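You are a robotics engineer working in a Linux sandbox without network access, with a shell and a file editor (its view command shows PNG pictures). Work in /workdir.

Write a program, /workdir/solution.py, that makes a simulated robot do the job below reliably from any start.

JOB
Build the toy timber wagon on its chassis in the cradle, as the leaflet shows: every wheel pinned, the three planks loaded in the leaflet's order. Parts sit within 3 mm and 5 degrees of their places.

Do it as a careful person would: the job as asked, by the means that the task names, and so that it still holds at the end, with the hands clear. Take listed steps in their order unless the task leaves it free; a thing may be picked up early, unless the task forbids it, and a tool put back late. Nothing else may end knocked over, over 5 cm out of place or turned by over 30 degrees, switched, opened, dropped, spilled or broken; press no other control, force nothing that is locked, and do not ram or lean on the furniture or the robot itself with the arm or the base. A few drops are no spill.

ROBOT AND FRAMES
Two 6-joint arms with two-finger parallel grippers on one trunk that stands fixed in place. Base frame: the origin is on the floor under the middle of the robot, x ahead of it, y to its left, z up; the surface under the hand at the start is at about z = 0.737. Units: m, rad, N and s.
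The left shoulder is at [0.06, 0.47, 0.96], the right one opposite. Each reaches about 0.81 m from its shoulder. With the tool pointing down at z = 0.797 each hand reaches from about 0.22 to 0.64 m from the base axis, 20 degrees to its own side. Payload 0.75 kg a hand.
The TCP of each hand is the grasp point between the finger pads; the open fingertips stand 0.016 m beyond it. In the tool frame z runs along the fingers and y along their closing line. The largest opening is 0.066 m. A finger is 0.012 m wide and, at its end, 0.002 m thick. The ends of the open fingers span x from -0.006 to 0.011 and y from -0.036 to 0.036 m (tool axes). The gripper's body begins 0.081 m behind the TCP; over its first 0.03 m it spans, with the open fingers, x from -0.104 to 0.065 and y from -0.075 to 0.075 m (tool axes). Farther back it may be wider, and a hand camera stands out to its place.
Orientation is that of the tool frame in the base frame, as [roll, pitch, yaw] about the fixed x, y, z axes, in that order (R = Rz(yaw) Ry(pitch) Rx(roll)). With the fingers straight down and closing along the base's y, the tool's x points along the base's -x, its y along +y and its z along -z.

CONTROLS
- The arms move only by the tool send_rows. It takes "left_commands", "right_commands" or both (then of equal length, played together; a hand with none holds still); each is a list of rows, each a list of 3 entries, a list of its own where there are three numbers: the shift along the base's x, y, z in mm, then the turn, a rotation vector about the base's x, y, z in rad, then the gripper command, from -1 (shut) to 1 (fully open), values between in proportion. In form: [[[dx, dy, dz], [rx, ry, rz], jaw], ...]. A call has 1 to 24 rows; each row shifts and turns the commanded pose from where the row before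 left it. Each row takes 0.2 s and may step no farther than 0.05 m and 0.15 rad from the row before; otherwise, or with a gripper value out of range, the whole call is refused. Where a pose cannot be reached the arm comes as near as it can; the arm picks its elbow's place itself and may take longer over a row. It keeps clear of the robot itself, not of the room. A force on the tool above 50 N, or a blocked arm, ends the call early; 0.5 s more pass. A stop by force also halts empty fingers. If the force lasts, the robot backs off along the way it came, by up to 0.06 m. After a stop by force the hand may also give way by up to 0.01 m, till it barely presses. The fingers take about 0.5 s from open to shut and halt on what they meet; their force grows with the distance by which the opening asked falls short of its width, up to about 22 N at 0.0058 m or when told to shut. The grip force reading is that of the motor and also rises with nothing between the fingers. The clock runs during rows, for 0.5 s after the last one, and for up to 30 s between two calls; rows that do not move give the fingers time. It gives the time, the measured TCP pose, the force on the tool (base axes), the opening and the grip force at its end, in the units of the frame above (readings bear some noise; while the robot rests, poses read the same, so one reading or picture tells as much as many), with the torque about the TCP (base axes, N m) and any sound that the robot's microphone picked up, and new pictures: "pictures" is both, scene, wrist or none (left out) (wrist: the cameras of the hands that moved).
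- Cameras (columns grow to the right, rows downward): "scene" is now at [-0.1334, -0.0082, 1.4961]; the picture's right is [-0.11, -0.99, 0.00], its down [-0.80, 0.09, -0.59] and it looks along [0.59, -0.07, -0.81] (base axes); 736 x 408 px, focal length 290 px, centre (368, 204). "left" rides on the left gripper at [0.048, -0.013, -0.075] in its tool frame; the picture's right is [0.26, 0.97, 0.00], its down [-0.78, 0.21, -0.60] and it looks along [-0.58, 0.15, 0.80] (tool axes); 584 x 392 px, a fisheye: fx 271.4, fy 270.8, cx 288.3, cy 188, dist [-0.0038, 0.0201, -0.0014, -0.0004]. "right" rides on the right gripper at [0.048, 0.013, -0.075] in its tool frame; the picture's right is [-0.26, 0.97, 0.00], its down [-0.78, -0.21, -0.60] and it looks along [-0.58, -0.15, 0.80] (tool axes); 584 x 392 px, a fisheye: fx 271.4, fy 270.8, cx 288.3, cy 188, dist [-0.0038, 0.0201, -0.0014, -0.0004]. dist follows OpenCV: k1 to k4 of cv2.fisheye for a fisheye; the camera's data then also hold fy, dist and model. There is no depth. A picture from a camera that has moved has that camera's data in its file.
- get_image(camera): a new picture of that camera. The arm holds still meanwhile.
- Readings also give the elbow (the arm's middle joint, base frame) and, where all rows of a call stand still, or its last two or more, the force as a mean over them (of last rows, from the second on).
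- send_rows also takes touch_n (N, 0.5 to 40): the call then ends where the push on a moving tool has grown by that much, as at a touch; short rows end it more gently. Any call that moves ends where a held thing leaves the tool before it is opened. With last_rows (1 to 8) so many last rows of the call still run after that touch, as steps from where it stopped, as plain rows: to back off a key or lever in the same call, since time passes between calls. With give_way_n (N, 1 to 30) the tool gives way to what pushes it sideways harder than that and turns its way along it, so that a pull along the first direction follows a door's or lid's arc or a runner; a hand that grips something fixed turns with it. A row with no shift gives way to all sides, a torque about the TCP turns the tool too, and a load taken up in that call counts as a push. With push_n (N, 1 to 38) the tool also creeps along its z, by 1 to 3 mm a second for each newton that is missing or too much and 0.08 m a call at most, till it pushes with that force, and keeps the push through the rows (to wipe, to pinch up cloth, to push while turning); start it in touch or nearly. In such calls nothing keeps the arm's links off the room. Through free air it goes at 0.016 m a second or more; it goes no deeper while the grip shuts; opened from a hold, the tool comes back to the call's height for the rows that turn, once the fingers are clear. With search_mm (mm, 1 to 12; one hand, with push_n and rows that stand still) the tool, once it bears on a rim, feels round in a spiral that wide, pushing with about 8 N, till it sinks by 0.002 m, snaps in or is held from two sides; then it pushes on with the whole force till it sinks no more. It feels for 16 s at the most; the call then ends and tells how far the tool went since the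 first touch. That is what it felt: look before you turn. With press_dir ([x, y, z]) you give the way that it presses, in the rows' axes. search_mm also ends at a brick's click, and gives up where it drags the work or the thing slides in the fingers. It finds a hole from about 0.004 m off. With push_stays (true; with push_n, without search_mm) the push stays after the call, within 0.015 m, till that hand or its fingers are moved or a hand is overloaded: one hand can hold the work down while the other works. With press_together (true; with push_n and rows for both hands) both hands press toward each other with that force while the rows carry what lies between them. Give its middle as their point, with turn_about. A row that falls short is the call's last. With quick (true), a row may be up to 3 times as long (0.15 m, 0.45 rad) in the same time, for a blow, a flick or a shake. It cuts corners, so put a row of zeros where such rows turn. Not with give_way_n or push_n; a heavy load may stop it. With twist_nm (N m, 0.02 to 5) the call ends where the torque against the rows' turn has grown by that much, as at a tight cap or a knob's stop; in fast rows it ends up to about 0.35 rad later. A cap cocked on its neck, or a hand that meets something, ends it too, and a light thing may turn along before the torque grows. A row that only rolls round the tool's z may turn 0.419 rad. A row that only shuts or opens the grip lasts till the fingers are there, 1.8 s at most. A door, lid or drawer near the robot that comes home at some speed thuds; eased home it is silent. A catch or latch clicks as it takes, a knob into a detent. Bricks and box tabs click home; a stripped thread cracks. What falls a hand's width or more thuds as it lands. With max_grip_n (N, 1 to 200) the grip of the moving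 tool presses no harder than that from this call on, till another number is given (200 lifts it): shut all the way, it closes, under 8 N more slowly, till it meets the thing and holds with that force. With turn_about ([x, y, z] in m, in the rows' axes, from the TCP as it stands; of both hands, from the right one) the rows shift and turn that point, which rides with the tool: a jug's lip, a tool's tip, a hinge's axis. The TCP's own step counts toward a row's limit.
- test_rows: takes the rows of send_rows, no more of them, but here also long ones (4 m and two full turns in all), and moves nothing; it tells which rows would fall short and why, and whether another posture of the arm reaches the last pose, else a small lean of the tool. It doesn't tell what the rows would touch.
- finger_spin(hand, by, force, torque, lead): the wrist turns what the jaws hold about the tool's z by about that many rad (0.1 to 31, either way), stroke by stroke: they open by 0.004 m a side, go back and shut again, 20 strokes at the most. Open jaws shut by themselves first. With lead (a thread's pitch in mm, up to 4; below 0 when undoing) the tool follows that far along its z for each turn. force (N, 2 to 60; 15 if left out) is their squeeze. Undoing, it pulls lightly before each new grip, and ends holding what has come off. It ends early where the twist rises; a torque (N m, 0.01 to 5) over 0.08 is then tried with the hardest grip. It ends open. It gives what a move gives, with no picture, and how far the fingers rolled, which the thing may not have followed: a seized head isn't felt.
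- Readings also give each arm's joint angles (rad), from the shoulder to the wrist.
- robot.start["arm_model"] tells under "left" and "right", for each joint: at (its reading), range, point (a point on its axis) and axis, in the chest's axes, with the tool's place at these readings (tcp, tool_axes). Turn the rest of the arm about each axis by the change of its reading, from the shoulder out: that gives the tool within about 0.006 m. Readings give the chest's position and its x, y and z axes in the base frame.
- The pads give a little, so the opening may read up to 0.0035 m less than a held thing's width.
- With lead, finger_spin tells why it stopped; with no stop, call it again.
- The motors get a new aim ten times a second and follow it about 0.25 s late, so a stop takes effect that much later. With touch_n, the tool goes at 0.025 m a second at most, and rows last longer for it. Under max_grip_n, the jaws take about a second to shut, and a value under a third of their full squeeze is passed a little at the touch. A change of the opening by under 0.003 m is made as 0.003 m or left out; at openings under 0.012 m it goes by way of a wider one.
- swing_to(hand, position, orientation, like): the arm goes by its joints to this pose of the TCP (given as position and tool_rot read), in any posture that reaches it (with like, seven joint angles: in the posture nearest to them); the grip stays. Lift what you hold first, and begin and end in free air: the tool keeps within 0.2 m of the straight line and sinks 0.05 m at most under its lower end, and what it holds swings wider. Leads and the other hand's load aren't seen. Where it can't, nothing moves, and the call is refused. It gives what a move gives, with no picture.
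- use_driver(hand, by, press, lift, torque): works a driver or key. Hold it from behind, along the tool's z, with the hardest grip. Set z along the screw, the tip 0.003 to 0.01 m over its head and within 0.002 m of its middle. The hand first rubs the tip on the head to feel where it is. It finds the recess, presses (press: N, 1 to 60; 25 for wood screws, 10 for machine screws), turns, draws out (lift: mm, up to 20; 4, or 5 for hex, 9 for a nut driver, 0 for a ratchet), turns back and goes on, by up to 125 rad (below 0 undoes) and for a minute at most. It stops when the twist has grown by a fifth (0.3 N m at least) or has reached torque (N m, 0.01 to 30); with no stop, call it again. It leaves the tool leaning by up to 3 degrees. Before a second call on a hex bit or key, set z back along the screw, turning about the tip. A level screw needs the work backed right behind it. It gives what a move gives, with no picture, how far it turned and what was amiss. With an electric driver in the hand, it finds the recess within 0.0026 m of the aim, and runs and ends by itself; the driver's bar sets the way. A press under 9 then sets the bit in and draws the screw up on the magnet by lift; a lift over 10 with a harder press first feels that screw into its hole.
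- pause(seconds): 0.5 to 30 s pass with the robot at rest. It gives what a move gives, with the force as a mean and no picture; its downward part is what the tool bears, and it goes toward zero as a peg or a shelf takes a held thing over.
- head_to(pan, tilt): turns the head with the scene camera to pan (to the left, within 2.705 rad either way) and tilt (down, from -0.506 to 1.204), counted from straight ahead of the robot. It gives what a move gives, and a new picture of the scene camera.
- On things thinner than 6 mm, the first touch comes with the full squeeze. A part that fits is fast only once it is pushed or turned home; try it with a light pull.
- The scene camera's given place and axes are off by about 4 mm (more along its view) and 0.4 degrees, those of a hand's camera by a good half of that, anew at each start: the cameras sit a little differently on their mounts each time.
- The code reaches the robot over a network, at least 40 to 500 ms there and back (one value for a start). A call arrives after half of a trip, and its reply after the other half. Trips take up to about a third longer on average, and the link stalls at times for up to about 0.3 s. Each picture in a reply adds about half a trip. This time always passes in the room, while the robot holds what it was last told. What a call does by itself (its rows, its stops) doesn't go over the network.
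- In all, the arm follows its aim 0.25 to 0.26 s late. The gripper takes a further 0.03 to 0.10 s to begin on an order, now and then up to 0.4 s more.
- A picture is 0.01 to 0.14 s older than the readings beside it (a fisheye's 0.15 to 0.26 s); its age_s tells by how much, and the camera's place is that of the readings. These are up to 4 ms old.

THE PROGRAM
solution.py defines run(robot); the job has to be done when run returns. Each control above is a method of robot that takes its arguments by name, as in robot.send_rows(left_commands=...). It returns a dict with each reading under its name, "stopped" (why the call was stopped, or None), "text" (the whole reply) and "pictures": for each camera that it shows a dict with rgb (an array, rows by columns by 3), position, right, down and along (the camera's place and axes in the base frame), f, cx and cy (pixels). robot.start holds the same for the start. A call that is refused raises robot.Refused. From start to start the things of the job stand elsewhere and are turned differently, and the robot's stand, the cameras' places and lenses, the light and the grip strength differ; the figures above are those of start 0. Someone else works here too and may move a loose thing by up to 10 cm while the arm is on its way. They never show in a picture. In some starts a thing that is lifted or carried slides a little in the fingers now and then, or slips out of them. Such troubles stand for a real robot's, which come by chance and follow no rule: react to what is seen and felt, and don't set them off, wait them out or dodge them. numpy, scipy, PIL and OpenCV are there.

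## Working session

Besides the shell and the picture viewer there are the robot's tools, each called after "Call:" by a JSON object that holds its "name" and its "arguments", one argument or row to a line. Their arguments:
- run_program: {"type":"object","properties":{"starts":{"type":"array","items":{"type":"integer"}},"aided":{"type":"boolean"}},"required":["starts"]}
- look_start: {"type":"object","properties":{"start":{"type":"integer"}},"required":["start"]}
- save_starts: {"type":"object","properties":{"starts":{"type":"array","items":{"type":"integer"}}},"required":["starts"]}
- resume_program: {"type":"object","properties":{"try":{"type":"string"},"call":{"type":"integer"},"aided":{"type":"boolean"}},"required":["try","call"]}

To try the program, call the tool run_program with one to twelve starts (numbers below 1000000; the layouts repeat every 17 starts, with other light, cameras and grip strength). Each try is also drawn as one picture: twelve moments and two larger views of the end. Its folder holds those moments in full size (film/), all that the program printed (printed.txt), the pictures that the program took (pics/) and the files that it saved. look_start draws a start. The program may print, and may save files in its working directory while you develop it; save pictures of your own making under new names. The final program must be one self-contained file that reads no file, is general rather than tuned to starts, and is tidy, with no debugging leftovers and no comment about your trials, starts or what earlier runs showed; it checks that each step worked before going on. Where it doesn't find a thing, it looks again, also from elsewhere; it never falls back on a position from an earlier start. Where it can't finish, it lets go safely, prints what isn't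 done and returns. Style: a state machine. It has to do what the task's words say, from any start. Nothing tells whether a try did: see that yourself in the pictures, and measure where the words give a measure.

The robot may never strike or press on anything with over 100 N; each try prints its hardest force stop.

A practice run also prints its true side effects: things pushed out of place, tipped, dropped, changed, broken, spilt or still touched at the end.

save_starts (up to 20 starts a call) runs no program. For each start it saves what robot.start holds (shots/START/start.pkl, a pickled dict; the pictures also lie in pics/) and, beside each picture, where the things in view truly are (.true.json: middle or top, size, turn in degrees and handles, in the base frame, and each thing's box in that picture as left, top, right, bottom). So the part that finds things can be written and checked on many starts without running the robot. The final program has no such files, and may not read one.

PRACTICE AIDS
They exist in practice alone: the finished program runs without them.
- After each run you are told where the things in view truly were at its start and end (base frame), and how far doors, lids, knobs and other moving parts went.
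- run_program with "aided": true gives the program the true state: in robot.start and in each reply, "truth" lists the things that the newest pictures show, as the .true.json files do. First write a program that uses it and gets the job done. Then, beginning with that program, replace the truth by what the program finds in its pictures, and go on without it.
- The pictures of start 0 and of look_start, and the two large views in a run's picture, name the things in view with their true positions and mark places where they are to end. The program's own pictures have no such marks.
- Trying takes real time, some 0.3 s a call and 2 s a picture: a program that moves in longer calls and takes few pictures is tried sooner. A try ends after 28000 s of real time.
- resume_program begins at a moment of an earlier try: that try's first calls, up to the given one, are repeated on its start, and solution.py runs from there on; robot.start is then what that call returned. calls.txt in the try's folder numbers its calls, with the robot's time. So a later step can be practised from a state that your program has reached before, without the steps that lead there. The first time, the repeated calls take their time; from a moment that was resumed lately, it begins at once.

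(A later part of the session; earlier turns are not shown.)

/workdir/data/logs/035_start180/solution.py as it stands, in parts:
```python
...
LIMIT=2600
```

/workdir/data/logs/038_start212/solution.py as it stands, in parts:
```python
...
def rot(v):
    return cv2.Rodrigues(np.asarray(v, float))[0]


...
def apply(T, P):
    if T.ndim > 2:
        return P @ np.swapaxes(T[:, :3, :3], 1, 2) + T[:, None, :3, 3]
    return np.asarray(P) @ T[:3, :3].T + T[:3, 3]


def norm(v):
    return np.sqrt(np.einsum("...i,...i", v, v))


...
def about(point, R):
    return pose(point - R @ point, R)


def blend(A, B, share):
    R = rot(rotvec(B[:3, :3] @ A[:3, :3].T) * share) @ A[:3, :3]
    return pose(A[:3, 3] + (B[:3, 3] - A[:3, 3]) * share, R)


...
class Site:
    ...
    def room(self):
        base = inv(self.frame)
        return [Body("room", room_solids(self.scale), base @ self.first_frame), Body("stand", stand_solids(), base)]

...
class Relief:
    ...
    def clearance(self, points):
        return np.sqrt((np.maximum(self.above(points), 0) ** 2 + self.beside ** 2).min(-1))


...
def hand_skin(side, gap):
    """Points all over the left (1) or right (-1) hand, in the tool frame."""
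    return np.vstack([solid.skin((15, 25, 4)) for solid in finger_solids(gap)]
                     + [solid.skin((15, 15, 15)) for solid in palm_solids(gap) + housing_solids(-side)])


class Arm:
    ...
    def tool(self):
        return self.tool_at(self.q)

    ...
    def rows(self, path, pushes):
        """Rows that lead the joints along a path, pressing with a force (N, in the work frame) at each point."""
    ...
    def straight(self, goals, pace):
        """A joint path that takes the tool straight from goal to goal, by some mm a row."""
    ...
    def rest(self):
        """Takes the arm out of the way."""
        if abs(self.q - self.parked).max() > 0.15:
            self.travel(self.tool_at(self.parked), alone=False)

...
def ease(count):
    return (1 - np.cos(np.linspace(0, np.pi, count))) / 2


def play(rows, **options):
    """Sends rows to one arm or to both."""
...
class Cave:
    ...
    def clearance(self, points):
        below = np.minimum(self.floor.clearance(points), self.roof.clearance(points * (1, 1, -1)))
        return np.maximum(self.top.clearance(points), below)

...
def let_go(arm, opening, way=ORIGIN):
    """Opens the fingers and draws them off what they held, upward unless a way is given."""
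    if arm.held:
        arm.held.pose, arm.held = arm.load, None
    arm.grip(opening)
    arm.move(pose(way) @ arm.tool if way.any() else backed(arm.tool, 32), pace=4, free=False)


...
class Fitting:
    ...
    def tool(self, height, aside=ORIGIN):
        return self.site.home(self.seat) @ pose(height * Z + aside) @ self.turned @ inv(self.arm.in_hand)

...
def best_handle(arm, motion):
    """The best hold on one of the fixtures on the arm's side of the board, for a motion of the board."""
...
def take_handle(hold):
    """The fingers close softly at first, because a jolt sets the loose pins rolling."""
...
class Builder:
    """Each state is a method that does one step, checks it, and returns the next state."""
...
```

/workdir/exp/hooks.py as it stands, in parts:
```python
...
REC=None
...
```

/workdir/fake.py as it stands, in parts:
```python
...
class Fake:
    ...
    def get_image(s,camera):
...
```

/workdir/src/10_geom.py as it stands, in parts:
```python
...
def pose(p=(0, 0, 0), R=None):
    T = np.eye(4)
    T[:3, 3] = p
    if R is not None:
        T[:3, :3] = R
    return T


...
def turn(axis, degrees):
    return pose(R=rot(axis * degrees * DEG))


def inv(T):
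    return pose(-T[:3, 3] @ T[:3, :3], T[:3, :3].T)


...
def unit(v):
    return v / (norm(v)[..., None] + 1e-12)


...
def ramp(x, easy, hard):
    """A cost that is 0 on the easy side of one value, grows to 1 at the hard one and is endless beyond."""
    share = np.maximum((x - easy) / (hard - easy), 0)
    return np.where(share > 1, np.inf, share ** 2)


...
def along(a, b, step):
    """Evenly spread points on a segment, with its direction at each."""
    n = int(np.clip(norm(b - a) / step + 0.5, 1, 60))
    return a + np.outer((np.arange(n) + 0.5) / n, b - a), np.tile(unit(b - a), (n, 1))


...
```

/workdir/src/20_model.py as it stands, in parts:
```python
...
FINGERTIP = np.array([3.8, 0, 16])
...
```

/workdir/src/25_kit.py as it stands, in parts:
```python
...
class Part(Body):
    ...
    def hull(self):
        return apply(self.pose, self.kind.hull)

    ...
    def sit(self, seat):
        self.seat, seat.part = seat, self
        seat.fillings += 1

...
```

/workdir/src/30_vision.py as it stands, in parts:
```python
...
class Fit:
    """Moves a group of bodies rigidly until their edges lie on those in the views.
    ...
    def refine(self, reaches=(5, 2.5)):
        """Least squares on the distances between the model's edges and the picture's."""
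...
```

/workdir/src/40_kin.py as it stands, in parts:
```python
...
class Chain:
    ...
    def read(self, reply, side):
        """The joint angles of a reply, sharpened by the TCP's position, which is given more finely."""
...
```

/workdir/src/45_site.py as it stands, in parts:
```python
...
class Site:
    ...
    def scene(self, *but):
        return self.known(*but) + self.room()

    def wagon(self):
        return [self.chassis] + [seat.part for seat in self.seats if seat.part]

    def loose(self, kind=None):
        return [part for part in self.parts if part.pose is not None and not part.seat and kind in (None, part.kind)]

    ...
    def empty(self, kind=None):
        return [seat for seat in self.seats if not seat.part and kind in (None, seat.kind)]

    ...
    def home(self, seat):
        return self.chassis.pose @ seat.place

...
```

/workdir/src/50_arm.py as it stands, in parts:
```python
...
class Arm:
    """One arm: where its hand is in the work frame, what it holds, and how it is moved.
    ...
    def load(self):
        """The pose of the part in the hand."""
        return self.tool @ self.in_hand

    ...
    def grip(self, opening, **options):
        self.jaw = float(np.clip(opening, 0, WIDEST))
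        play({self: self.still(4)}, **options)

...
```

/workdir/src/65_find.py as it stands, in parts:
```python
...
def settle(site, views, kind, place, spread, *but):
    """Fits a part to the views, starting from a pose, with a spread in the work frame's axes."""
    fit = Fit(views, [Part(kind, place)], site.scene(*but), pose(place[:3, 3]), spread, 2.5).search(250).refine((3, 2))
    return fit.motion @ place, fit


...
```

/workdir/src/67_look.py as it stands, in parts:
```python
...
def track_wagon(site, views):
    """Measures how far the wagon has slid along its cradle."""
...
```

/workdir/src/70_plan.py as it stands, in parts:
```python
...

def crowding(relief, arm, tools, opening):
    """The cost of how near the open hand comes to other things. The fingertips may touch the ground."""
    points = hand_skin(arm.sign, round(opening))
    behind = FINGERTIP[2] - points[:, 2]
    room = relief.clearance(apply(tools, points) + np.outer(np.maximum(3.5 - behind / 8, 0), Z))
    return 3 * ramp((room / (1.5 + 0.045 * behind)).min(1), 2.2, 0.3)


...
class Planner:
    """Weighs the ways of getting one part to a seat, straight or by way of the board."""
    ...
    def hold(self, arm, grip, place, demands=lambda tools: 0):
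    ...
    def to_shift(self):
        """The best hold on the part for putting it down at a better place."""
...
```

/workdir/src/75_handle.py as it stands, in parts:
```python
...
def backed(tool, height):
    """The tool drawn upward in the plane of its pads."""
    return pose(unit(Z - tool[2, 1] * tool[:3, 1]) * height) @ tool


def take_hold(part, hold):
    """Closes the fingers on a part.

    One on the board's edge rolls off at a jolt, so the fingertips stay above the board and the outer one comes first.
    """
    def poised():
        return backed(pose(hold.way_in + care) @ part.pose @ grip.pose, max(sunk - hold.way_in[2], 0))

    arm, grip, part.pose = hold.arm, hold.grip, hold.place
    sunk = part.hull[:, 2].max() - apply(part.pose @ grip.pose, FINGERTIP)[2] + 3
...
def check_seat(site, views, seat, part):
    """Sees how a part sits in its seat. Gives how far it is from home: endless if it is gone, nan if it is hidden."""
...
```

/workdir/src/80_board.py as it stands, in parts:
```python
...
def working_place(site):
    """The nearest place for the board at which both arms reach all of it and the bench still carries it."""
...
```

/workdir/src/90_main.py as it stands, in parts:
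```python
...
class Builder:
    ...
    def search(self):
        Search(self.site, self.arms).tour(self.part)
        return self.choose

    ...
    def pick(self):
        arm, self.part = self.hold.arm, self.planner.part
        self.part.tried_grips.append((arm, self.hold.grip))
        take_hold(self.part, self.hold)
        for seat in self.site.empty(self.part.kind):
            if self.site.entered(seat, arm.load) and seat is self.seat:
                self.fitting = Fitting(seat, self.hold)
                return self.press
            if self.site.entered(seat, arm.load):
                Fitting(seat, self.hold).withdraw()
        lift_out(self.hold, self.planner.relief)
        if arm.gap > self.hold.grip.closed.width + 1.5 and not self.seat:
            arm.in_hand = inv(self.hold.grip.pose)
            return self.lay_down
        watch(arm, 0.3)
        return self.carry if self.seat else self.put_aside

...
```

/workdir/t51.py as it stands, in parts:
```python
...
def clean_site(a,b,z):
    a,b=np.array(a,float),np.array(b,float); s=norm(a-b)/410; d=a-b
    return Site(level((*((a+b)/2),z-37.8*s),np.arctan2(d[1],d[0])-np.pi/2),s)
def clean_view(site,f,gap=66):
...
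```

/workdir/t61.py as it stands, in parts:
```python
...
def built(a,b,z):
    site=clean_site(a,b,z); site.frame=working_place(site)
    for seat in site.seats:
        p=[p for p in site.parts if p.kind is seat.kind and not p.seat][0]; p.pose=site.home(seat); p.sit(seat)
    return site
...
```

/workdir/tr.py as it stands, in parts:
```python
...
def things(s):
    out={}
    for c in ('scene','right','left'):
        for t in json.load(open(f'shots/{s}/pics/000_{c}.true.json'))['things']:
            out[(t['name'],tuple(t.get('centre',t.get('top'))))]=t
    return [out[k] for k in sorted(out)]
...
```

View /workdir/v/a.png

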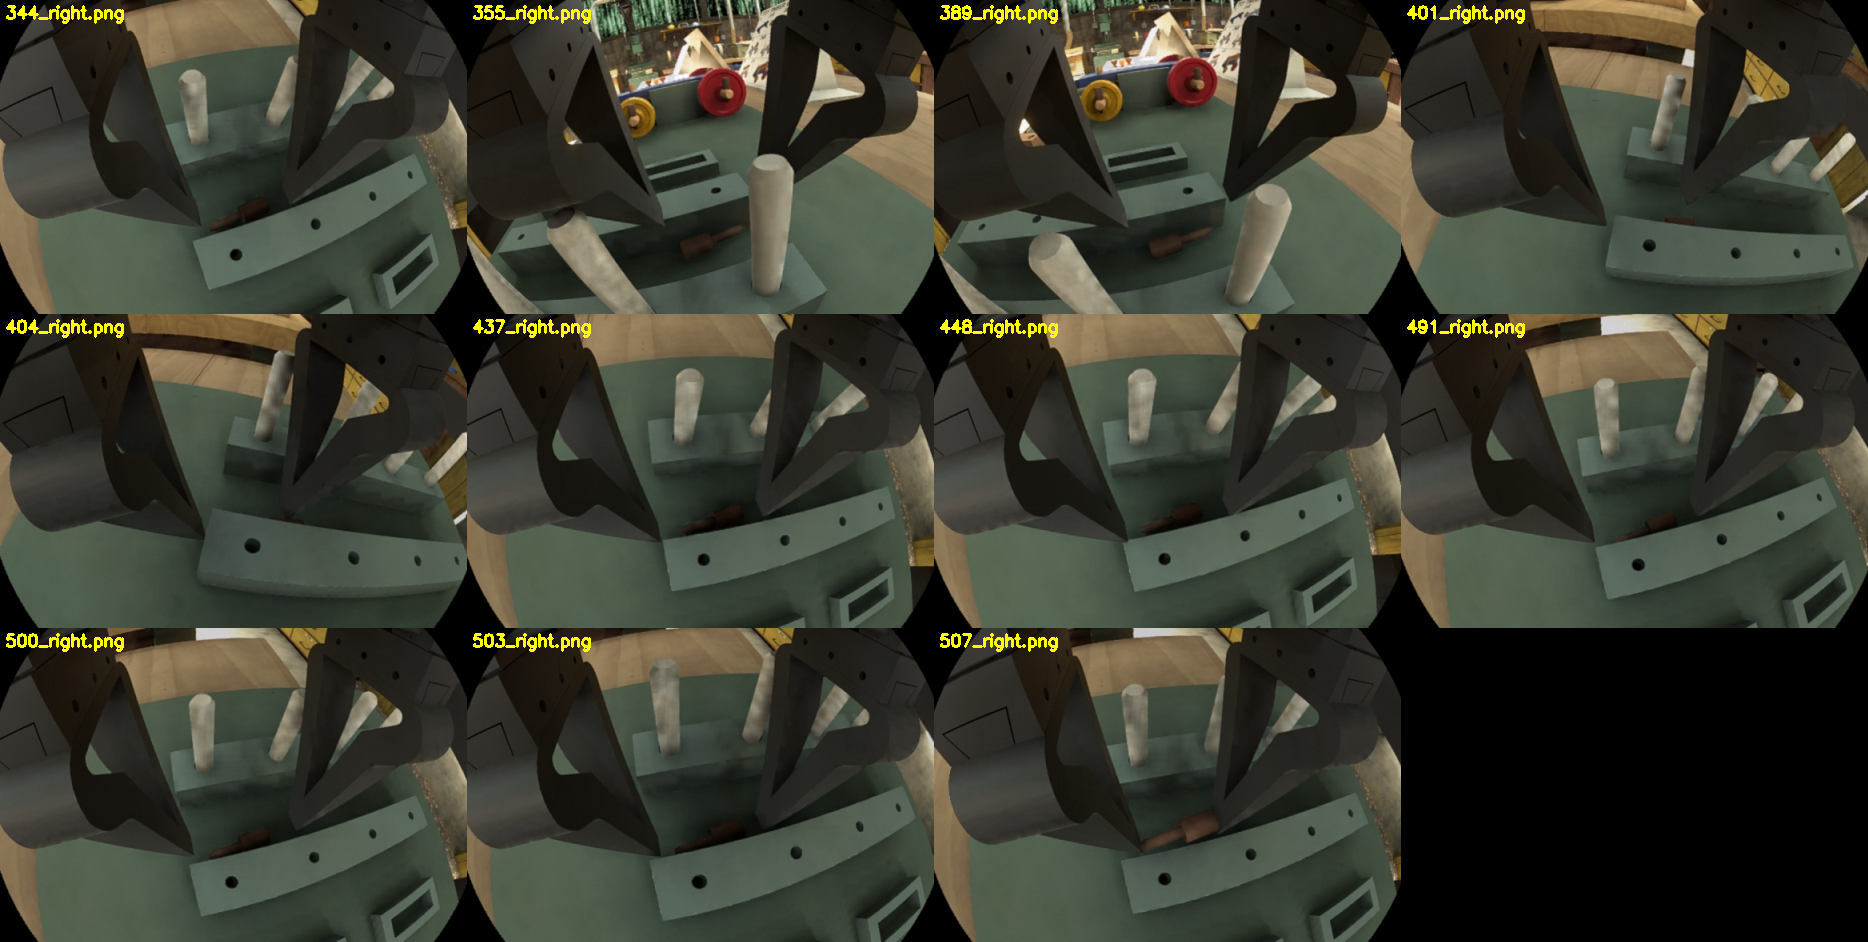

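```bash
cd /workdir && cat > t63.py <<'EOF'
from t61 import *
# start: large wheels a,b,z ; end: wheels(4), bolsters(2), planks(3), heading
D={210:((469,239),(509,-154),789,[(447,94),(458,-14),(578,106),(588,-2),(583,53),(453,40),(518,46),(518,46),(518,47)]),
211:((516,292),(551,-105),795,[(489,143),(498,32),(621,152),(630,43),(625,98),(493,88),(558,93),(558,92),(558,94)]),
212:((586,128),(519,-247),788,[(529,-4),(511,-107),(654,-26),(636,-129),(645,-78),(520,-56),(583,-68),(582,-69),(582,-67)]),
213:((456,261),(557,-121),787,[(455,112),(482,7),(582,145),(609,40),(596,92),(469,60),(533,77),(533,76),(533,75)]),
214:((531,132),(552,-264),781,[(492,-7),(499,-116),(624,2),(631,-107),(627,-53),(496,-61),(561,-56),(561,-57),(562,-56)]),
215:((499,160),(540,-235),788,[(478,10),(491,-100),(610,25),(622,-83),(615,-29),(485,-43),(550,-35),(550,-36),(550,-36)]),
216:((512,242),(496,-145),785,[(467,103),(461,-4),(595,96),(590,-11),(592,43),(464,49),(529,46),(527,46),(528,46)]),
217:((498,298),(535,-107),795,[(472,146),(482,33),(606,157),(616,46),(611,102),(477,91),(542,96),(544,96),(544,95)]),
218:((492,156),(469,-244),782,[(446,11),(440,-101),(579,1),(572,-109),(575,-54),(443,-46),(510,-50),(510,-50),(511,-49)]),
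219:((619,152),(609,-252),791,[(577,5),(575,-106),(711,3),(709,-108),(710,-52),(576,-50),(641,-52),(641,-51),(642,-51)]),
220:((394,303),(488,-79),783,[(392,156),(418,49),(520,185),(545,80),(532,132),(405,102),(468,116),(469,117),(468,115)]),
221:((582,103),(539,-279),784,[(529,-28),(518,-133),(656,-41),(645,-146),(651,-94),(524,-80),(585,-86),(586,-86),(585,-86)]),
222:((580,193),(505,-195),797,[(514,60),(493,-48),(643,34),(622,-72),(632,-18),(503,6),(567,-5),(567,-5),(567,-5)]),
223:((387,353),(487,-25),783,[(389,208),(416,103),(515,239),(541,135),(528,187),(403,155),(465,170),(465,171),(465,171)]),
224:((551,189),(559,-220),796,[(515,41),(517,-73),(651,42),(652,-70),(651,-14),(516,-16),(581,-15),(582,-17),(584,-15)]),
225:((502,104),(406,-290),781,[(430,-28),(405,-138),(561,-59),(536,-168),(548,-114),(417,-83),(485,-99),(484,-99),(483,-98)]),
226:((526,262),(525,-134),794,[(491,10),(491,119),(622,118),(622,10),(622,65),(491,65),(558,65),(557,64),(557,64)]),
680009:((456,262),(557,-121),787,[(458,114),(485,8),(586,146),(612,40),(599,93),(472,61),(537,78),(536,78),(536,78)]),
680010:((531,132),(552,-264),781,[(502,-13),(507,-123),(634,-8),(639,-116),(636,-62),(504,-68),(569,-64),(570,-65),(571,-66)]),
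680013:((498,298),(535,-107),795,[(469,142),(479,29),(604,154),(614,43),(609,99),(474,86),(542,93),(542,93),(542,93)])}
def true(s):
    v=np.array(D[s][3],float); u=unit(v[[2,3,4]].mean(0)-v[[0,1,5]].mean(0)); d=v[6:]-v[:6].mean(0); return d@u,d@(-u[1],u[0])
def last(s,side):
    d=glob.glob(f'data/logs/03[89]_start{s}')[0]
    return sorted(glob.glob(f'{d}/pics/*_{side}.png'))[-4][:-4]
if __name__=='__main__':
  R=[]
  for s in list(D)[int(sys.argv[1])::2]:
    site=built(*D[s][:3]); out=[]
    for side in ('right','left'):
        for seat in site.seats[-3:]: seat.part.pose=site.home(seat)
        v=clean_view(site,last(s,side)); p0=v.pose; row=[]
        for skip in (0,3):
            for seat in site.seats[-3:]: seat.part.pose=site.home(seat)
            v.pose=p0; track_wagon(site,[v]); w=site.wagon(); w=w[:len(w)-skip]
            fit=Fit([v],w,site.scene(*w),v.pose@pose(90*Z),(2,1.5,1.5,.3,.3,.3),3).search(200).refine((3,2)); v.pose=inv(fit.motion)@v.pose
            r=[]
            for seat in site.seats[-3:]:
                m=check_seat(site,[v],seat,seat.part); r.append((inv(site.home(seat))@seat.part.pose)[0,3] if m<99 else np.nan)
            row.append(r)
        out.append(row)
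    out=np.array(out); print(s,'true',true(s)[0].round(1),'R',out[0,0].round(1),out[0,1].round(1),'L',out[1,0].round(1),out[1,1].round(1),flush=True)
EOF
python t63.py 0 > /tmp/a0 & python t63.py 1 > /tmp/a1; wait; sort -n /tmp/a0 /tmp/a1
```

```text
210 true [0.2 0.2 0.2] R [0.2 0.7 1.5] [0.  0.6 0.9] L [-0.5 -0.2  2.7] [-0.5 -0.2  2.6]
211 true [-1.3 -1.4 -1.2] R [-0.   0.6  0.7] [-0.1  0.4  0.7] L [0.1 0.1 0.1] [0.1 0.1 0.2]
212 true [ 0.7 -0.1 -0.4] R [1.4 1.8 0.8] [1.6 2.  1.1] L [ 0.1 -0.5 -0.4] [ 0.3 -0.4 -1.7]
213 true [1.1 0.8 0.6] R [nan 1.  1.2] [nan 1.6 1.4] L [ 1.5  0.5 -0.7] [ 1.8  0.8 -0.6]
214 true [-0.4 -0.5  0.6] R [ 1.  -0.1  1.5] [0.8 0.5 2. ] L [ 0.7 -2.1  3.2] [ 0.7 -2.   3.2]
215 true [ 0.  -0.1 -0.1] R [0.7 0.  0.1] [1.4 0.5 0.4] L [0.8 0.7 0.5] [0.8 0.6 0.5]
216 true [ 0.8 -1.2 -0.2] R [-0.3 -0.7  1.7] [ 1.7 -0.8  1.5] L [ 0.5 -1.6  0.4] [ 0.7 -1.4  0.6]
217 true [-2.   0.  -0.1] R [nan 2.2 2.9] [nan 2.1 3. ] L [-0.3  1.9  1.6] [-0.4  0.7  1.5]
218 true [0.9 0.9 1.8] R [1.1 0.1 1.4] [1.  0.6 1.7] L [0.1 0.1 0.9] [0.3 0.3 1.1]
219 true [-2. -2. -1.] R [ 0.4 -0.5  1.6] [ 0.3 -0.5  1.5] L [-0.5 -2.   1.4] [-0.8 -2.4  1.4]
220 true [-1.   0.2 -1.2] R [-0.1 -0.4  0.5] [0.2 0.1 0.8] L [0.6 0.7 0.2] [0.3 0.8 0.4]
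221 true [-2.3 -1.3 -2.3] R [-0.9  0.2  0.7] [-0.7  0.4  1. ] L [-0.  -0.   2.5] [-0.  -1.2  1.6]
222 true [-1.1 -1.1 -1.1] R [ 0.1 -0.2  0.5] [0.2 0.3 0.2] L [0.3 0.3 1.9] [0.8 0.8 2. ]
223 true [-0.6 -0.4 -0.4] R [-0.   0.2 -0.3] [nan 0.4 0. ] L [ 0.6 -0.3  0.6] [ 0.5 -0.5  0.7]
224 true [-2.7 -1.7  0.3] R [-0.3  0.4  2.2] [-0.3  0.4  2.2] L [-0.7 -0.3  2.5] [-0.8 -0.5  2.3]
225 true [2.3 1.3 0.1] R [1.7 0.8 0.4] [2.1 1.1 0.8] L [1.6 0.5 0. ] [1.6 0.5 0. ]
226 true [1.5 0.5 0.5] R [ 1.2 -0.1  0.9] [1.6 1.  1.4] L [0.6 0.  0.2] [0.9 0.3 0.5]
680009 true [1.9 0.9 0.9] R [nan 0.4 0.9] [nan 0.4 1.3] L [1.6 1.  0.4] [1.7 1.2 0.4]
680010 true [-1.3 -0.3  0.6] R [-1.2 -0.3  0.4] [-0.9 -0.3  0.6] L [-1.   0.1  0.4] [-1.1 -0.   0.3]
680013 true [0.6 0.6 0.6] R [ 0.8 -0.   1.5] [1.1 0.9 2.1] L [0.7 0.8 0.8] [0.9 1.  1. ]
```

```bash
cd /workdir; sed -n 30,80p src/80_board.py; for d in data/logs/035_*; do echo $d $(ls $d/ck* 2>/dev/null| tail -1) $(grep " pull " $d/dev.txt | tail -1 | cut -c1-60) $(grep -E "== (inspect|close)" $d/dev.txt | cut -d' ' -f1); done; sed -n 40,68p src/20_model.py
```

```text
                + crowding(relief, arm, grip.pose[None], grip.width + play)[0] + abs(abs(tip[1]) - 205) / 200)
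        holds.append(Hold(cost, arm, grip, pose(), grip.width + play))
    return cheapest(holds)


def take_handle(hold):
    """The fingers close softly at first, because a jolt sets the loose pins rolling."""
    arm, tool = hold.arm, hold.grip.pose
    arm.jaw = hold.opening
    arm.travel(backed(tool, 70), alone=False)
    for height in (22, 0):
        look(arm)
        arm.reach(backed(tool, height), (4, 2.5, 2.5), free=height > 0)
    for squeeze in (5, 200):
        arm.grip(0, max_grip_n=squeeze)
    if not -5 < arm.gap - hold.grip.width < 3:
        raise Setback(f"the {arm.side} hand got no hold of the jig")


def pull(site, arms, motion):
    """Moves both hands with the board, easing it upward so that it cannot jam. Its new place follows from theirs."""
    before = np.array([arm.tool[:3, 3] for arm in arms])
    shares = np.r_[0, ease(int(norm(apply(motion, before) - before).max() / 3) + 4), 1, 1, 1]
    effort = np.r_[0.5, np.ones(len(shares) - 3), 0.5, 0]
    try:
        play({arm: arm.rows(arm.straight([blend(pose(), motion, share) @ arm.tool for share in shares], 50),
                            np.outer(effort, 4 * unit(apply(motion, start) - start) + 2 * Z))
              for arm, start in zip(arms, before)})
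    finally:
        after = np.array([arm.tool[:3, 3] for arm in arms])
        yaw = np.cross(unit(before[1] - before[0]), unit(after[1] - after[0]))[2]
        site.frame = site.frame @ pose((after - before).mean(0) * (1, 1, 0)) @ about(before.mean(0), rot(yaw * Z))


def slide_board(site, arms, goal):
    """Takes the board by its fixtures with both hands and slides it over the bench to a place."""
    holds = [best_handle(arm, inv(site.frame) @ goal) for arm in arms]
    if max(hold.cost for hold in holds) == np.inf:
        raise Setback("no hold on the jig is within reach")
    for arm in arms:
        arm.rest()
    for hold in holds:
        take_handle(hold)
    for _ in range(3):
        if way_to(site, goal) > 7:
            pull(site, arms, inv(site.frame) @ goal)
    for hold in holds:
        let_go(hold.arm, hold.opening)
        look(hold.arm)
data/logs/035_start180 data/logs/035_start180/ck0586.pkl 618 pull [ 95.8 -88.3 0. 0. 0. 0. ] got [ 95.3 586 599
data/logs/035_start181 data/logs/035_start181/ck0565.pkl 598 pull [ 5. -6.9 0. 0. 0. 0.1] got [ 0.3 -0.4 565 578
data/logs/035_start182 data/logs/035_start182/ck0558.pkl 590 pull [61. 15.1 0. 0. 0. 0. ] got [59.4 15.2 558 571
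data/logs/035_start183 data/logs/035_start183/ck0684.pkl 727 pull [94.9 53. 0. 0. 0. 1.4] got [91.6 51.6 684 709
data/logs/035_start184 data/logs/035_start184/ck0594.pkl 625 pull [ 44.3 -57. 0. 0. 0. -0.2] got [ 42.4 594 607
data/logs/035_start185 data/logs/035_start185/ck0592.pkl 624 pull [143.6 -57.8 0. 0. 0. 0. ] got [144. 592 605
data/logs/035_start186 data/logs/035_start186/ck0607.pkl 638 pull [22.9 64.6 0. 0. 0. -0.6] got [23.4 63.5 607 620
data/logs/035_start187 data/logs/035_start187/ck0638.pkl 671 pull [117.9 -89.7 0. 0. 0. 0.5] got [118. 638 652
data/logs/035_start188 data/logs/035_start188/ck0618.pkl 649 pull [103. 8. 0. 0. 0. -0.2] got [100. 618 631
data/logs/035_start189 data/logs/035_start189/ck0609.pkl 641 pull [ 37.6 125.8 0. 0. 0. -0.3] got [ 37.4 609 622
    return solids


def jig_solids(s):
    solids = box("board", BOARD_X, BOARD_Y, (BENCH, 0), s) + box("fixture", (-18, 78), (-22, 22), (0, 52), s)
    for side in (1, -1):
        solids += box("fixture", (-10, 70), (side * 22.5, side * 34), (0, 62), s)
        for x, half in ((-100, 33), (0, 36.6)):
            solids += box("fixture", (x - half, x + half), (side * 190, side * 220), (0, 12), s)
            solids += box("hole", (x - half + 8, x + half - 8), (side * 197.4, side * 212.6), (11.9, 12.05), s)
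        solids += box("fixture", (side * 55 - 55, side * 55 - 45), (262, 394), (0, 8), s)
        solids += box("fixture", (82, 132), (side * 55 + 264, side * 55 + 276), (0, 8), s)
    for y in (PIN_RACK, STAKE_RACK):
        solids += box("fixture", (-133, 38), (y - 13, y + 13), (0, RACK_TOP), s)
    for x in RACK_X:
        solids += hole((x, PIN_RACK, RACK_TOP), Z, 2.7, s) + hole((x, STAKE_RACK, RACK_TOP), Z, 5.3, s)
    return solids


def room_solids(s):
    """The bench and the slope on which the leaflet stands, around the board's first place."""
    slope = [(x + 0.55 * (z - BENCH), y, z) for x in (183, 260) for y in (-300, 300) for z in (BENCH, 270)]
    return box("bench", (-201, 570), (-610, 610), (BENCH - 0.5, BENCH), s) + [Block("paper", slope)]


def stand_solids():
    """The robot's own plate and the feet of its arms, in the base frame."""
    solids = box("robot", (-300, 170), (-620, 620), (780, 833))
    return solids + sum((lathe("robot", (60, side * 470, 833), Z, [(0, 85), (160, 70)]) for side in (1, -1)), [])
```

```bash
cd /workdir && cat > exp/slide.py <<'EOF'

# ---- experiment: how the stack moves while the board slides
def stack(tag):
    T=REC.get_image(camera='scene')['truth']; site=B.site; D={}
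    for seat in site.seats:
        c=apply(site.home(seat),(0,0,-10*site.scale*('pin' in seat.name)))
        C=[apply(inv(site.frame),np.array(t['centre'])*1000)-c for t in T if 'centre' in t and all(w in t['name'] for w in seat.kind.name.split())]
        C=[x for x in C if norm(x)<25]
        if C: D[seat]=min(C,key=norm)
    ref=[s for s in D if 'plank' not in s.name and 'stake' not in s.name]; A=lambda s:np.c_[np.eye(3),np.cross(Z,s.place[:3,3]-30*X)]
    if len(ref)<3: return print(tag,'hidden')
    x=np.linalg.lstsq(np.vstack([A(s) for s in ref]),np.concatenate([D[s] for s in ref]),rcond=None)[0]
    P=np.array([D[s]-A(s)@x for s in D if 'plank' in s.name])
    print(tag,'wagon',x[:3],'planks x',P[:,0],'mean %.2f %.2f'%tuple(P.mean(0)[:2]),len(ref))
def pull2(site,arms,motion,pace=3,lead=4,lift=2):
    before = np.array([arm.tool[:3, 3] for arm in arms])
    shares = np.r_[0, ease(int(norm(apply(motion, before) - before).max() / pace) + 4), 1, 1, 1]
    effort = np.r_[0.5, np.ones(len(shares) - 3), 0.5, 0]
    play({arm: arm.rows(arm.straight([blend(pose(), motion, share) @ arm.tool for share in shares], 50),
                            np.outer(effort, lead * unit(apply(motion, start) - start) + lift * Z)) for arm, start in zip(arms, before)})
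    after = np.array([arm.tool[:3, 3] for arm in arms])
    yaw = np.cross(unit(before[1] - before[0]), unit(after[1] - after[0]))[2]
    site.frame = site.frame @ pose((after - before).mean(0) * (1, 1, 0)) @ about(before.mean(0), rot(yaw * Z))
def close(self):
    site,arms=self.site,self.arms; near,far=site.frame,site.first_frame
    holds=[best_handle(arm,inv(near)@far) for arm in arms]
    for arm in arms: arm.rest()
    stack('rest')
    for h in holds: take_handle(h); stack('handle')
    for kw in TRIALS:
        for name,goal in (('out',far),('in ',near)):
            pull2(site,arms,inv(site.frame)@goal,**kw); stack('%s %s'%(name,kw))
    for h in holds: let_go(h.arm,h.opening)
    stack('let go')
Builder.choose=close; close.__name__='choose'
def patch(B):
    for s in B.site.seats: s.fillings=1
CKS=(); LIMIT=9000
EOF
cat src/*.py exp/hooks.py exp/slide.py > solution.py; cat >> solution.py <<'EOF'
RESUME='/workdir/data/logs/035_start185/ck0592.pkl'
TRIALS=[{},dict(pace=1),dict(pace=7),dict(lift=0),dict(lift=4),{}]
EOF
grep -n "^59[0-3] " runs/035_start185/calls.txt; grep "^592 == " data/logs/035_start185/dev.txt
```

```text
590:590 1227.9 s send_rows
591:591 1230.3 s send_rows
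592:592 1230.4 s get_image
593:593 1236.4 s send_rows
592 == choose clock 1230 cpu 147 board [-142.9   59.    -0. ]
592 == inspect clock 1230 cpu 147 board [-142.9   59.    -0. ]
```

Call:
{"name": "resume_program", "arguments": {
  "try": "035_start185",
  "call": 592,
  "aided": true
}}

```text
start 185: the program ran to its end; ended at 1474 s after 78 calls; force stops 0; side effects: none; picture: runs/040_start185/film.png
truly, at the start (base frame, m): small wheel middle [0.52, 0.155, 0.783], turned -1.0 degrees; linchpin middle [0.453, -0.257, 0.759], turned -42.0 degrees; small wheel middle [0.511, -0.25, 0.783], turned -1.0 degrees; linchpin middle [0.734, -0.294, 0.759], turned 124.0 degrees; large wheel middle [0.619, 0.152, 0.791], turned -116.0 degrees; large wheel middle [0.609, -0.252, 0.791], turned -116.0 degrees; linchpin middle [0.459, -0.22, 0.759], turned -76.0 degrees; wagon bolster middle [0.464, 0.043, 0.763], turned 111.0 degrees; wagon bolster middle [0.468, -0.184, 0.763], turned -173.0 degrees; wagon stake middle [0.493, -0.383, 0.794], turned -91.0 degrees; wagon stake middle [0.537, -0.384, 0.794], turned -91.0 degrees; wagon stake middle [0.582, -0.385, 0.794], turned -91.0 degrees; wagon stake middle [0.626, -0.386, 0.794], turned -91.0 degrees; dark toy plank middle [0.571, 0.237, 0.767], turned -91.0 degrees; pale toy plank middle [0.573, 0.314, 0.767], turned -91.0 degrees; reddish toy plank middle [0.726, 0.214, 0.767], turned -1.0 degrees
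truly, at the end (base frame, m): small wheel middle [0.437, 0.068, 0.784], turned -2.0 degrees; linchpin middle [0.434, -0.064, 0.79], turned 122.0 degrees; small wheel middle [0.434, -0.043, 0.784], turned -2.0 degrees; large wheel middle [0.571, 0.064, 0.792], turned -2.0 degrees; large wheel middle [0.568, -0.046, 0.792], turned -2.0 degrees; wagon bolster middle [0.57, 0.009, 0.828], turned 89.0 degrees; wagon bolster middle [0.435, 0.013, 0.828], turned 88.0 degrees; wagon stake middle [0.435, -0.015, 0.854], turned -127.0 degrees; wagon stake middle [0.437, 0.041, 0.854], turned -118.0 degrees; wagon stake middle [0.569, -0.019, 0.854], turned -172.0 degrees; wagon stake middle [0.57, 0.037, 0.854], turned -147.0 degrees; pale toy plank middle [0.487, 0.012, 0.855], turned 88.0 degrees; reddish toy plank middle [0.483, 0.013, 0.867], turned 88.0 degrees; wagon jig board middle [0.459, 0.012, 0.778], turned -91.0 degrees; wagon chassis middle [0.488, 0.011, 0.802], turned -92.0 degrees
rest wagon [-1.1 -3.9  0.5] planks x [ 0.8 -0.2  0.8] mean 0.52 0.86 9
handle wagon [-1.1 -4.   0.5] planks x [ 0.9 -0.1 -0.1] mean 0.19 0.98 9
handle wagon [-1.2 -3.2  0.4] planks x [ 0.9 -0.1 -0.1] mean 0.23 0.66 7
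out {} wagon [-1.9 -3.6  0.4] planks x [ 0.6 -1.4 -1.4] mean -0.71 0.58 7
in  {} wagon [-1.3 -3.1  0.4] planks x [ 0. -2. -3.] mean -1.66 0.56 7
out {'pace': 1} wagon [-1.7 -3.7  0.4] planks x [-7.3 -8.3] mean -7.84 0.81 7
in  {'pace': 1} wagon [-1.3 -3.3  0.4] planks x [ -8.8 -10.8] mean -9.82 1.05 7
out {'pace': 7} wagon [-1.5 -4.1  0.4] planks x [ -9.2 -11.2] mean -10.22 1.28 7
in  {'pace': 7} wagon [-1.3 -3.1  0.4] planks x [ -9.1 -11.2] mean -10.14 1.00 7
out {'lift': 0} wagon [-2.  -3.9  0.4] planks x [-10.6 -12.6] mean -11.62 1.03 7
in  {'lift': 0} wagon [-0.7 -3.4  0.4] planks x [-12.1 -14.1] mean -13.12 1.00 7
out {'lift': 4} wagon [-1.6 -3.8  0.4] planks x [-12.6 -15.6] mean -14.12 0.99 7
in  {'lift': 4} wagon [-1.1 -3.2  0.4] planks x [-13.6 -16.7] mean -15.15 0.85 7
out {} wagon [-1.3 -3.9  0.4] planks x [-15.1 -19.1] mean -17.13 1.33 7
in  {} wagon [-1.  -3.4  0.4] planks x [-15.7 -19.7] mean -17.67 1.36 7
let go wagon [-1.  -3.2  0.4] planks x [-15.6 -19.7] mean -17.65 1.21 7
seated 17 calls 670 clock 1474 cpu 4
```

```bash
cd /workdir && cp old/solution038.py solution.py
```

```text
(no output)
```

```bash
cd /workdir && cat src/*.py exp/hooks.py exp/slide.py > solution.py; cat >> solution.py <<'EOF'
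RESUME='/workdir/data/logs/035_start185/ck0592.pkl'
TRIALS=[dict(pace=p) for p in (7,10,14,7,10,14,7,10,14,20,5)]
EOF
```

```text
(no output)
```

Call:
{"name": "resume_program", "arguments": {
  "try": "035_start185",
  "call": 592,
  "aided": true
}}

```text
start 185: the program ran to its end; ended at 1404 s after 76 calls; force stops 0; side effects: none; picture: runs/041_start185/film.png
truly, at the start (base frame, m): small wheel middle [0.52, 0.155, 0.783], turned -1.0 degrees; linchpin middle [0.453, -0.257, 0.759], turned -42.0 degrees; small wheel middle [0.511, -0.25, 0.783], turned -1.0 degrees; linchpin middle [0.734, -0.294, 0.759], turned 124.0 degrees; large wheel middle [0.619, 0.152, 0.791], turned -116.0 degrees; large wheel middle [0.609, -0.252, 0.791], turned -116.0 degrees; linchpin middle [0.459, -0.22, 0.759], turned -76.0 degrees; wagon bolster middle [0.464, 0.043, 0.763], turned 111.0 degrees; wagon bolster middle [0.468, -0.184, 0.763], turned -173.0 degrees; wagon stake middle [0.493, -0.383, 0.794], turned -91.0 degrees; wagon stake middle [0.537, -0.384, 0.794], turned -91.0 degrees; wagon stake middle [0.582, -0.385, 0.794], turned -91.0 degrees; wagon stake middle [0.626, -0.386, 0.794], turned -91.0 degrees; dark toy plank middle [0.571, 0.237, 0.767], turned -91.0 degrees; pale toy plank middle [0.573, 0.314, 0.767], turned -91.0 degrees; reddish toy plank middle [0.726, 0.214, 0.767], turned -1.0 degrees
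truly, at the end (base frame, m): small wheel middle [0.437, 0.068, 0.784], turned -2.0 degrees; linchpin middle [0.433, -0.064, 0.79], turned 121.0 degrees; small wheel middle [0.433, -0.043, 0.784], turned -2.0 degrees; large wheel middle [0.571, 0.064, 0.792], turned -2.0 degrees; large wheel middle [0.567, -0.047, 0.792], turned -2.0 degrees; wagon bolster middle [0.569, 0.009, 0.828], turned 90.0 degrees; wagon bolster middle [0.435, 0.013, 0.828], turned 87.0 degrees; wagon stake middle [0.434, -0.015, 0.854], turned -127.0 degrees; wagon stake middle [0.436, 0.041, 0.854], turned -118.0 degrees; wagon stake middle [0.569, -0.02, 0.854], turned -174.0 degrees; wagon stake middle [0.569, 0.036, 0.854], turned -148.0 degrees; dark toy plank middle [0.502, 0.012, 0.844], turned 88.0 degrees; pale toy plank middle [0.5, 0.011, 0.855], turned 88.0 degrees; reddish toy plank middle [0.5, 0.012, 0.867], turned 88.0 degrees; wagon jig board middle [0.458, 0.012, 0.778], turned -92.0 degrees; wagon chassis middle [0.487, 0.011, 0.802], turned -92.0 degrees
rest wagon [-1.1 -3.9  0.5] planks x [ 0.8 -0.2  0.8] mean 0.52 0.86 9
handle wagon [-1.1 -4.   0.5] planks x [ 0.9 -0.1 -0.1] mean 0.19 0.98 9
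handle wagon [-1.2 -2.9  0.4] planks x [ 0.9 -0.1 -0.1] mean 0.22 0.99 7
out {'pace': 7} wagon [-1.4 -3.7  0.4] planks x [1.2 0.2 0.2] mean 0.54 0.59 7
in  {'pace': 7} wagon [-1.3 -2.9  0.4] planks x [ 1.4 -0.5  0.4] mean 0.44 0.83 7
out {'pace': 10} wagon [-1.5 -3.8  0.4] planks x [1.1 0.1 0. ] mean 0.38 0.61 7
in  {'pace': 10} wagon [-1.  -3.1  0.4] planks x [1.  0.1 0. ] mean 0.38 0.94 7
out {'pace': 14} wagon [-1.6 -3.8  0.4] planks x [ 0.8 -0.2 -0.2] mean 0.12 0.95 7
in  {'pace': 14} wagon [-1.  -2.9  0.4] planks x [ 1.4 -0.6  0.4] mean 0.42 0.61 7
out {'pace': 7} wagon [-1.5 -3.6  0.4] planks x [ 1.4 -0.6 -0.6] mean 0.04 0.76 7
in  {'pace': 7} wagon [-1.4 -3.2  0.4] planks x [ 1.5 -0.5 -0.5] mean 0.14 0.93 7
out {'pace': 10} wagon [-1.6 -3.6  0.4] planks x [ 0.8 -0.2 -0.2] mean 0.10 0.69 7
in  {'pace': 10} wagon [-1.2 -2.8  0.4] planks x [ 0.9 -0.1 -0.1] mean 0.19 0.60 7
out {'pace': 14} wagon [-1.5 -3.8  0.4] planks x [ 1.1 -0.9 -0.9] mean -0.27 0.77 7
in  {'pace': 14} wagon [-1.2 -3.   0.4] planks x [ 0.9 -0.1 -0.1] mean 0.22 0.95 7
out {'pace': 7} wagon [-1.7 -3.8  0.4] planks x [ 1.  -0.9 -1. ] mean -0.29 0.93 7
in  {'pace': 7} wagon [-1.2 -3.1  0.4] planks x [ 0.4 -0.6 -0.6] mean -0.23 0.77 7
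out {'pace': 10} wagon [-1.4 -3.7  0.4] planks x [ 0.4 -0.6 -0.6] mean -0.28 0.51 7
in  {'pace': 10} wagon [-1.3 -2.9  0.4] planks x [ 0.6 -0.4 -0.4] mean -0.09 0.54 7
out {'pace': 14} wagon [-1.4 -3.7  0.4] planks x [ 0.5 -1.5 -1.5] mean -0.82 0.70 7
in  {'pace': 14} wagon [-1.  -3.   0.4] planks x [ 0.9 -1.1 -1.1] mean -0.48 0.59 7
out {'pace': 20} wagon [-1.6 -3.8  0.4] planks x [ 1.3 -0.7 -0.7] mean -0.07 0.63 7
in  {'pace': 20} wagon [-1.2 -2.7  0.4] planks x [ 0.3 -0.7 -0.7] mean -0.33 0.40 7
out {'pace': 5} wagon [-1.7 -3.8  0.4] planks x [ 0.4 -1.6 -1.6] mean -0.95 0.49 7
in  {'pace': 5} wagon [-1.1 -3.2  0.4] planks x [ 0.9 -2.1 -2.1] mean -1.14 1.08 7
let go wagon [-1.2 -3.   0.4] planks x [-0.1 -2.1 -2.1] mean -1.45 0.91 7
seated 17 calls 668 clock 1404 cpu 3
```

```bash
cd /workdir && cp old/solution038.py solution.py
```

```text
(no output)
```

```bash
cd /workdir && python - <<'EOF'
def sub(f,a,b):
    s=open(f).read(); assert s.count(a)==1,(f,a,s.count(a)); open(f,'w').write(s.replace(a,b))
sub('src/80_board.py','''Its new place follows from theirs."""
    before = np.array([arm.tool[:3, 3] for arm in arms])
    shares = np.r_[0, ease(int(norm(apply(motion, before) - before).max() / 3) + 4), 1, 1, 1]
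''','''Its new place follows from theirs.

    It goes slowly with loose parts, which may roll, and else briskly, because a crawling board shakes the planks along.
    """
    before, pace = np.array([arm.tool[:3, 3] for arm in arms]), 3 if site.loose() else 12
    shares = np.r_[0, ease(int(norm(apply(motion, before) - before).max() / pace) + 4), 1, 1, 1]
''')
sub('src/70_plan.py','''def crowding(relief, arm, tools, opening):
    """The cost of how near the open hand comes to other things. The fingertips may touch the ground."""
''','''def roominess(relief, arm, tools, opening):
    """The open hand's distance from other things, in multiples of what it needs. Its tips may touch the ground."""
''')
sub('src/70_plan.py','''    return 3 * ramp((room / (1.5 + 0.045 * behind)).min(1), 2.2, 0.3)
''','''    return (room / (1.5 + 0.045 * behind)).min(1)


def crowding(relief, arm, tools, opening):
    """The cost of how near the open hand comes to other things."""
    return 3 * ramp(roominess(relief, arm, tools, opening), 2.2, 0.3)
''')
sub('src/75_handle.py','''def take_hold(part, hold):
''','''def sidestepped(relief, arm, tool):
    """The tool moved a little along its pads, if that keeps the fingertips from landing on what stands beside them."""
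    tools = np.array([pose(step * unit(np.cross(Z, tool[:3, 1]))) @ tool for step in (0, 3, -3, 6, -6)])
    return tools[np.minimum(roominess(relief, arm, tools, arm.jaw), 4).argmax()]


def take_hold(part, hold, relief):
''')
sub('src/75_handle.py','''        return backed(pose(hold.way_in + care) @ part.pose @ grip.pose, max(sunk - hold.way_in[2], 0))
''','''        tool = backed(pose(hold.way_in + care) @ part.pose @ grip.pose, max(sunk - hold.way_in[2], 0))
        return sidestepped(relief, arm, tool) if grip.risk and not hold.way_in.any() else tool
''')
sub('src/90_main.py','take_hold(self.part, self.hold)','take_hold(self.part, self.hold, self.planner.relief)')
EOF
cat src/*.py | awk 'length>120'; grep -n take_hold src/*.py
cat > t64.py <<'EOF'
from t51 import *
import types
site=clean_site((498,298),(535,-107),795); c=apply(inv(site.frame),(553,-199,763)); site.frame=working_place(site)
R=types.SimpleNamespace(start=pickle.load(open('shots/0/start.pkl','rb')))
arms=[Arm(R,s,site) for s in ('right','left')]
for seat in site.seats[:6]:
    p=[p for p in site.parts if p.kind is seat.kind and not p.seat][0]; p.pose=site.home(seat); p.sit(seat)
part=site.parts[-1]
V=[clean_view(site,'data/logs/039_start680013/pics/%d_right'%n,48) for n in (344,437)]
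best=max((settle(site,V,part.kind,pose((x,-290,5.4))@turn(Y,-90),(5,3,.5,.1,.1,8)) for x in (0,8,16)),key=lambda r:r[1].count); part.pose=best[0]; print(c,part.pose[:3,3],part.pose[:3,2],best[1].found,[v.found for v in V])
for i in range(6):
    P=Planner(site,arms,part,site.empty(part.kind)[:1]); h=P.to_shift(); part.tried_grips.append((h.arm,h.grip)); T=h.place@h.grip.pose; h.arm.jaw=h.opening
    sunk=part.hull[:,2].max()-apply(T,FINGERTIP)[2]+3; U=backed(T,sunk); S=sidestepped(P.relief,h.arm,U)
    print('%.1f risk %.1f'%(h.cost,h.grip.risk),T[:3,2],T[:3,1],'sunk %.0f'%sunk,'room',roominess(P.relief,h.arm,np.array([T,U,S]),h.opening),(S-U)[:3,3])
EOF
python t64.py
```

```text
src/75_handle.py:73:def take_hold(part, hold, relief):
src/90_main.py:146:        take_hold(self.part, self.hold, self.planner.relief)
[   9.56 -296.6     5.49] [   0.36 -292.85    5.5 ] [-0.99 -0.12 -0.  ] 0.6531893988085117 [np.float64(0.9135326564073666), np.float64(0.8969894590656168)]
9.8 risk 3.0 [-0.06  0.39 -0.92] [-1.   -0.06  0.04] sunk 12 room [0.36 0.36 0.36] [0. 0. 0.]
8.3 risk 3.0 [-0.03  0.45 -0.89] [-1.   -0.04  0.01] sunk 13 room [0.59 0.59 0.59] [0. 0. 0.]
10.4 risk 3.0 [-0.03  0.08 -1.  ] [ 1.    0.04 -0.02] sunk 12 room [0.32 0.67 0.67] [0. 0. 0.]
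8.9 risk 3.0 [-0.01  0.41 -0.91] [-1.   -0.08 -0.02] sunk 14 room [0.35 0.35 0.35] [0. 0. 0.]
10.0 risk 3.0 [-0.01  0.31 -0.95] [0.99 0.1  0.02] sunk 13 room [0.33 0.33 0.33] [0. 0. 0.]
11.4 risk 4.6 [-0.02  0.2  -0.98] [ 1.   -0.03 -0.02] sunk 13 room [0.53 0.9  0.9 ] [0. 0. 0.]
```

```bash
cd /workdir; cmp solution.py old/solution038.py && echo solution_is_038; cat >> t64.py <<'EOF'
    pts=hand_skin(h.arm.sign,round(h.opening)); behind=FINGERTIP[2]-pts[:,2]
    for nm,W in (('grasp',T),('poised',U),('poised-3y',pose(-3*Y)@U),('tip at 24, -3y',pose((0,-3,10))@U)):
        w=apply(W,pts); room=P.relief.clearance(w); o=[]
        for sel in (w[:,1]>-305,w[:,1]<=-305):
            j=np.flatnonzero(sel)[room[sel].argmin()]; o+=['%.1f'%room[j],pts[j].round(),w[j].round()]
        print('     ',nm,*o)
EOF
sed -i 's/range(6)/range(4)/' t64.py; python t64.py
```

```text
solution_is_038
[   9.56 -296.6     5.49] [   0.36 -292.85    5.5 ] [-0.99 -0.12 -0.  ] 0.6531893988085117 [np.float64(0.9135326564073666), np.float64(0.8969894590656168)]
9.8 risk 3.0 [-0.06  0.39 -0.92] [-1.   -0.06  0.04] sunk 12 room [0.36 0.36 0.36] [0. 0. 0.]
      grasp 0.0 [  5. -20.  16.] [  31. -294.   -0.] 1.5 [ 29.  38. -44.] [ -22. -343.   48.]
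      poised 2.5 [ -4. -21.   9.] [  33. -288.   22.] 1.5 [ 29.  38. -44.] [ -22. -343.   61.]
      poised-3y 6.5 [-1. 20. 16.] [  -9. -293.   17.] 0.0 [ 20.  45. -38.] [ -29. -335.   59.]
      tip at 24, -3y 6.6 [ -1. -22.  16.] [  33. -291.   25.] 0.0 [ 20.  45. -38.] [ -29. -335.   69.]
8.3 risk 3.0 [-0.03  0.45 -0.89] [-1.   -0.04  0.01] sunk 13 room [0.59 0.59 0.59] [0. 0. 0.]
      grasp 0.0 [ 9. 24. 16.] [ -14. -298.   -1.] 2.5 [ 21.  30. -45.] [ -17. -337.   48.]
      poised 1.5 [ -1. -24.  16.] [  35. -287.   16.] 2.5 [ 21.  30. -45.] [ -17. -337.   61.]
      poised-3y 4.0 [ -1. -24.  16.] [  35. -290.   16.] 0.0 [ 16.  42. -44.] [ -29. -335.   63.]
      tip at 24, -3y 4.5 [ -1. -26.  16.] [  36. -290.   26.] 0.8 [ 16.  42. -44.] [ -29. -335.   73.]
10.4 risk 3.0 [-0.03  0.08 -1.  ] [ 1.    0.04 -0.02] sunk 12 room [0.32 0.67 0.67] [0. 0. 0.]
      grasp 0.5 [13. 25. -6.] [  35. -286.   24.] 1.6 [-25. -40. -55.] [ -27. -331.   72.]
      poised 1.7 [11. 24.  5.] [  34. -287.   25.] 2.8 [-25. -40. -44.] [ -27. -330.   72.]
      poised-3y 4.1 [11. 24.  5.] [  34. -290.   25.] 0.7 [-25. -40. -44.] [ -27. -333.   72.]
      tip at 24, -3y 6.5 [ 9. 22. 16.] [  33. -292.   24.] 10.0 [-17. -44. -31.] [ -31. -324.   70.]
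8.9 risk 3.0 [-0.01  0.41 -0.91] [-1.   -0.08 -0.02] sunk 14 room [0.35 0.35 0.35] [0. 0. 0.]
      grasp 0.0 [ 5. 24. 16.] [ -14. -298.   -1.] 1.5 [ 21.  30. -45.] [ -18. -337.   48.]
      poised 2.5 [ -2. -25.  12.] [  35. -288.   20.] 1.5 [ 21.  30. -45.] [ -18. -338.   61.]
      poised-3y 6.5 [ -2. -25.  12.] [  35. -291.   20.] 0.5 [ 16.  42. -44.] [ -30. -336.   63.]
      tip at 24, -3y 7.1 [ -1. -24.  16.] [  34. -291.   27.] 1.3 [ 16.  42. -44.] [ -30. -336.   73.]
```

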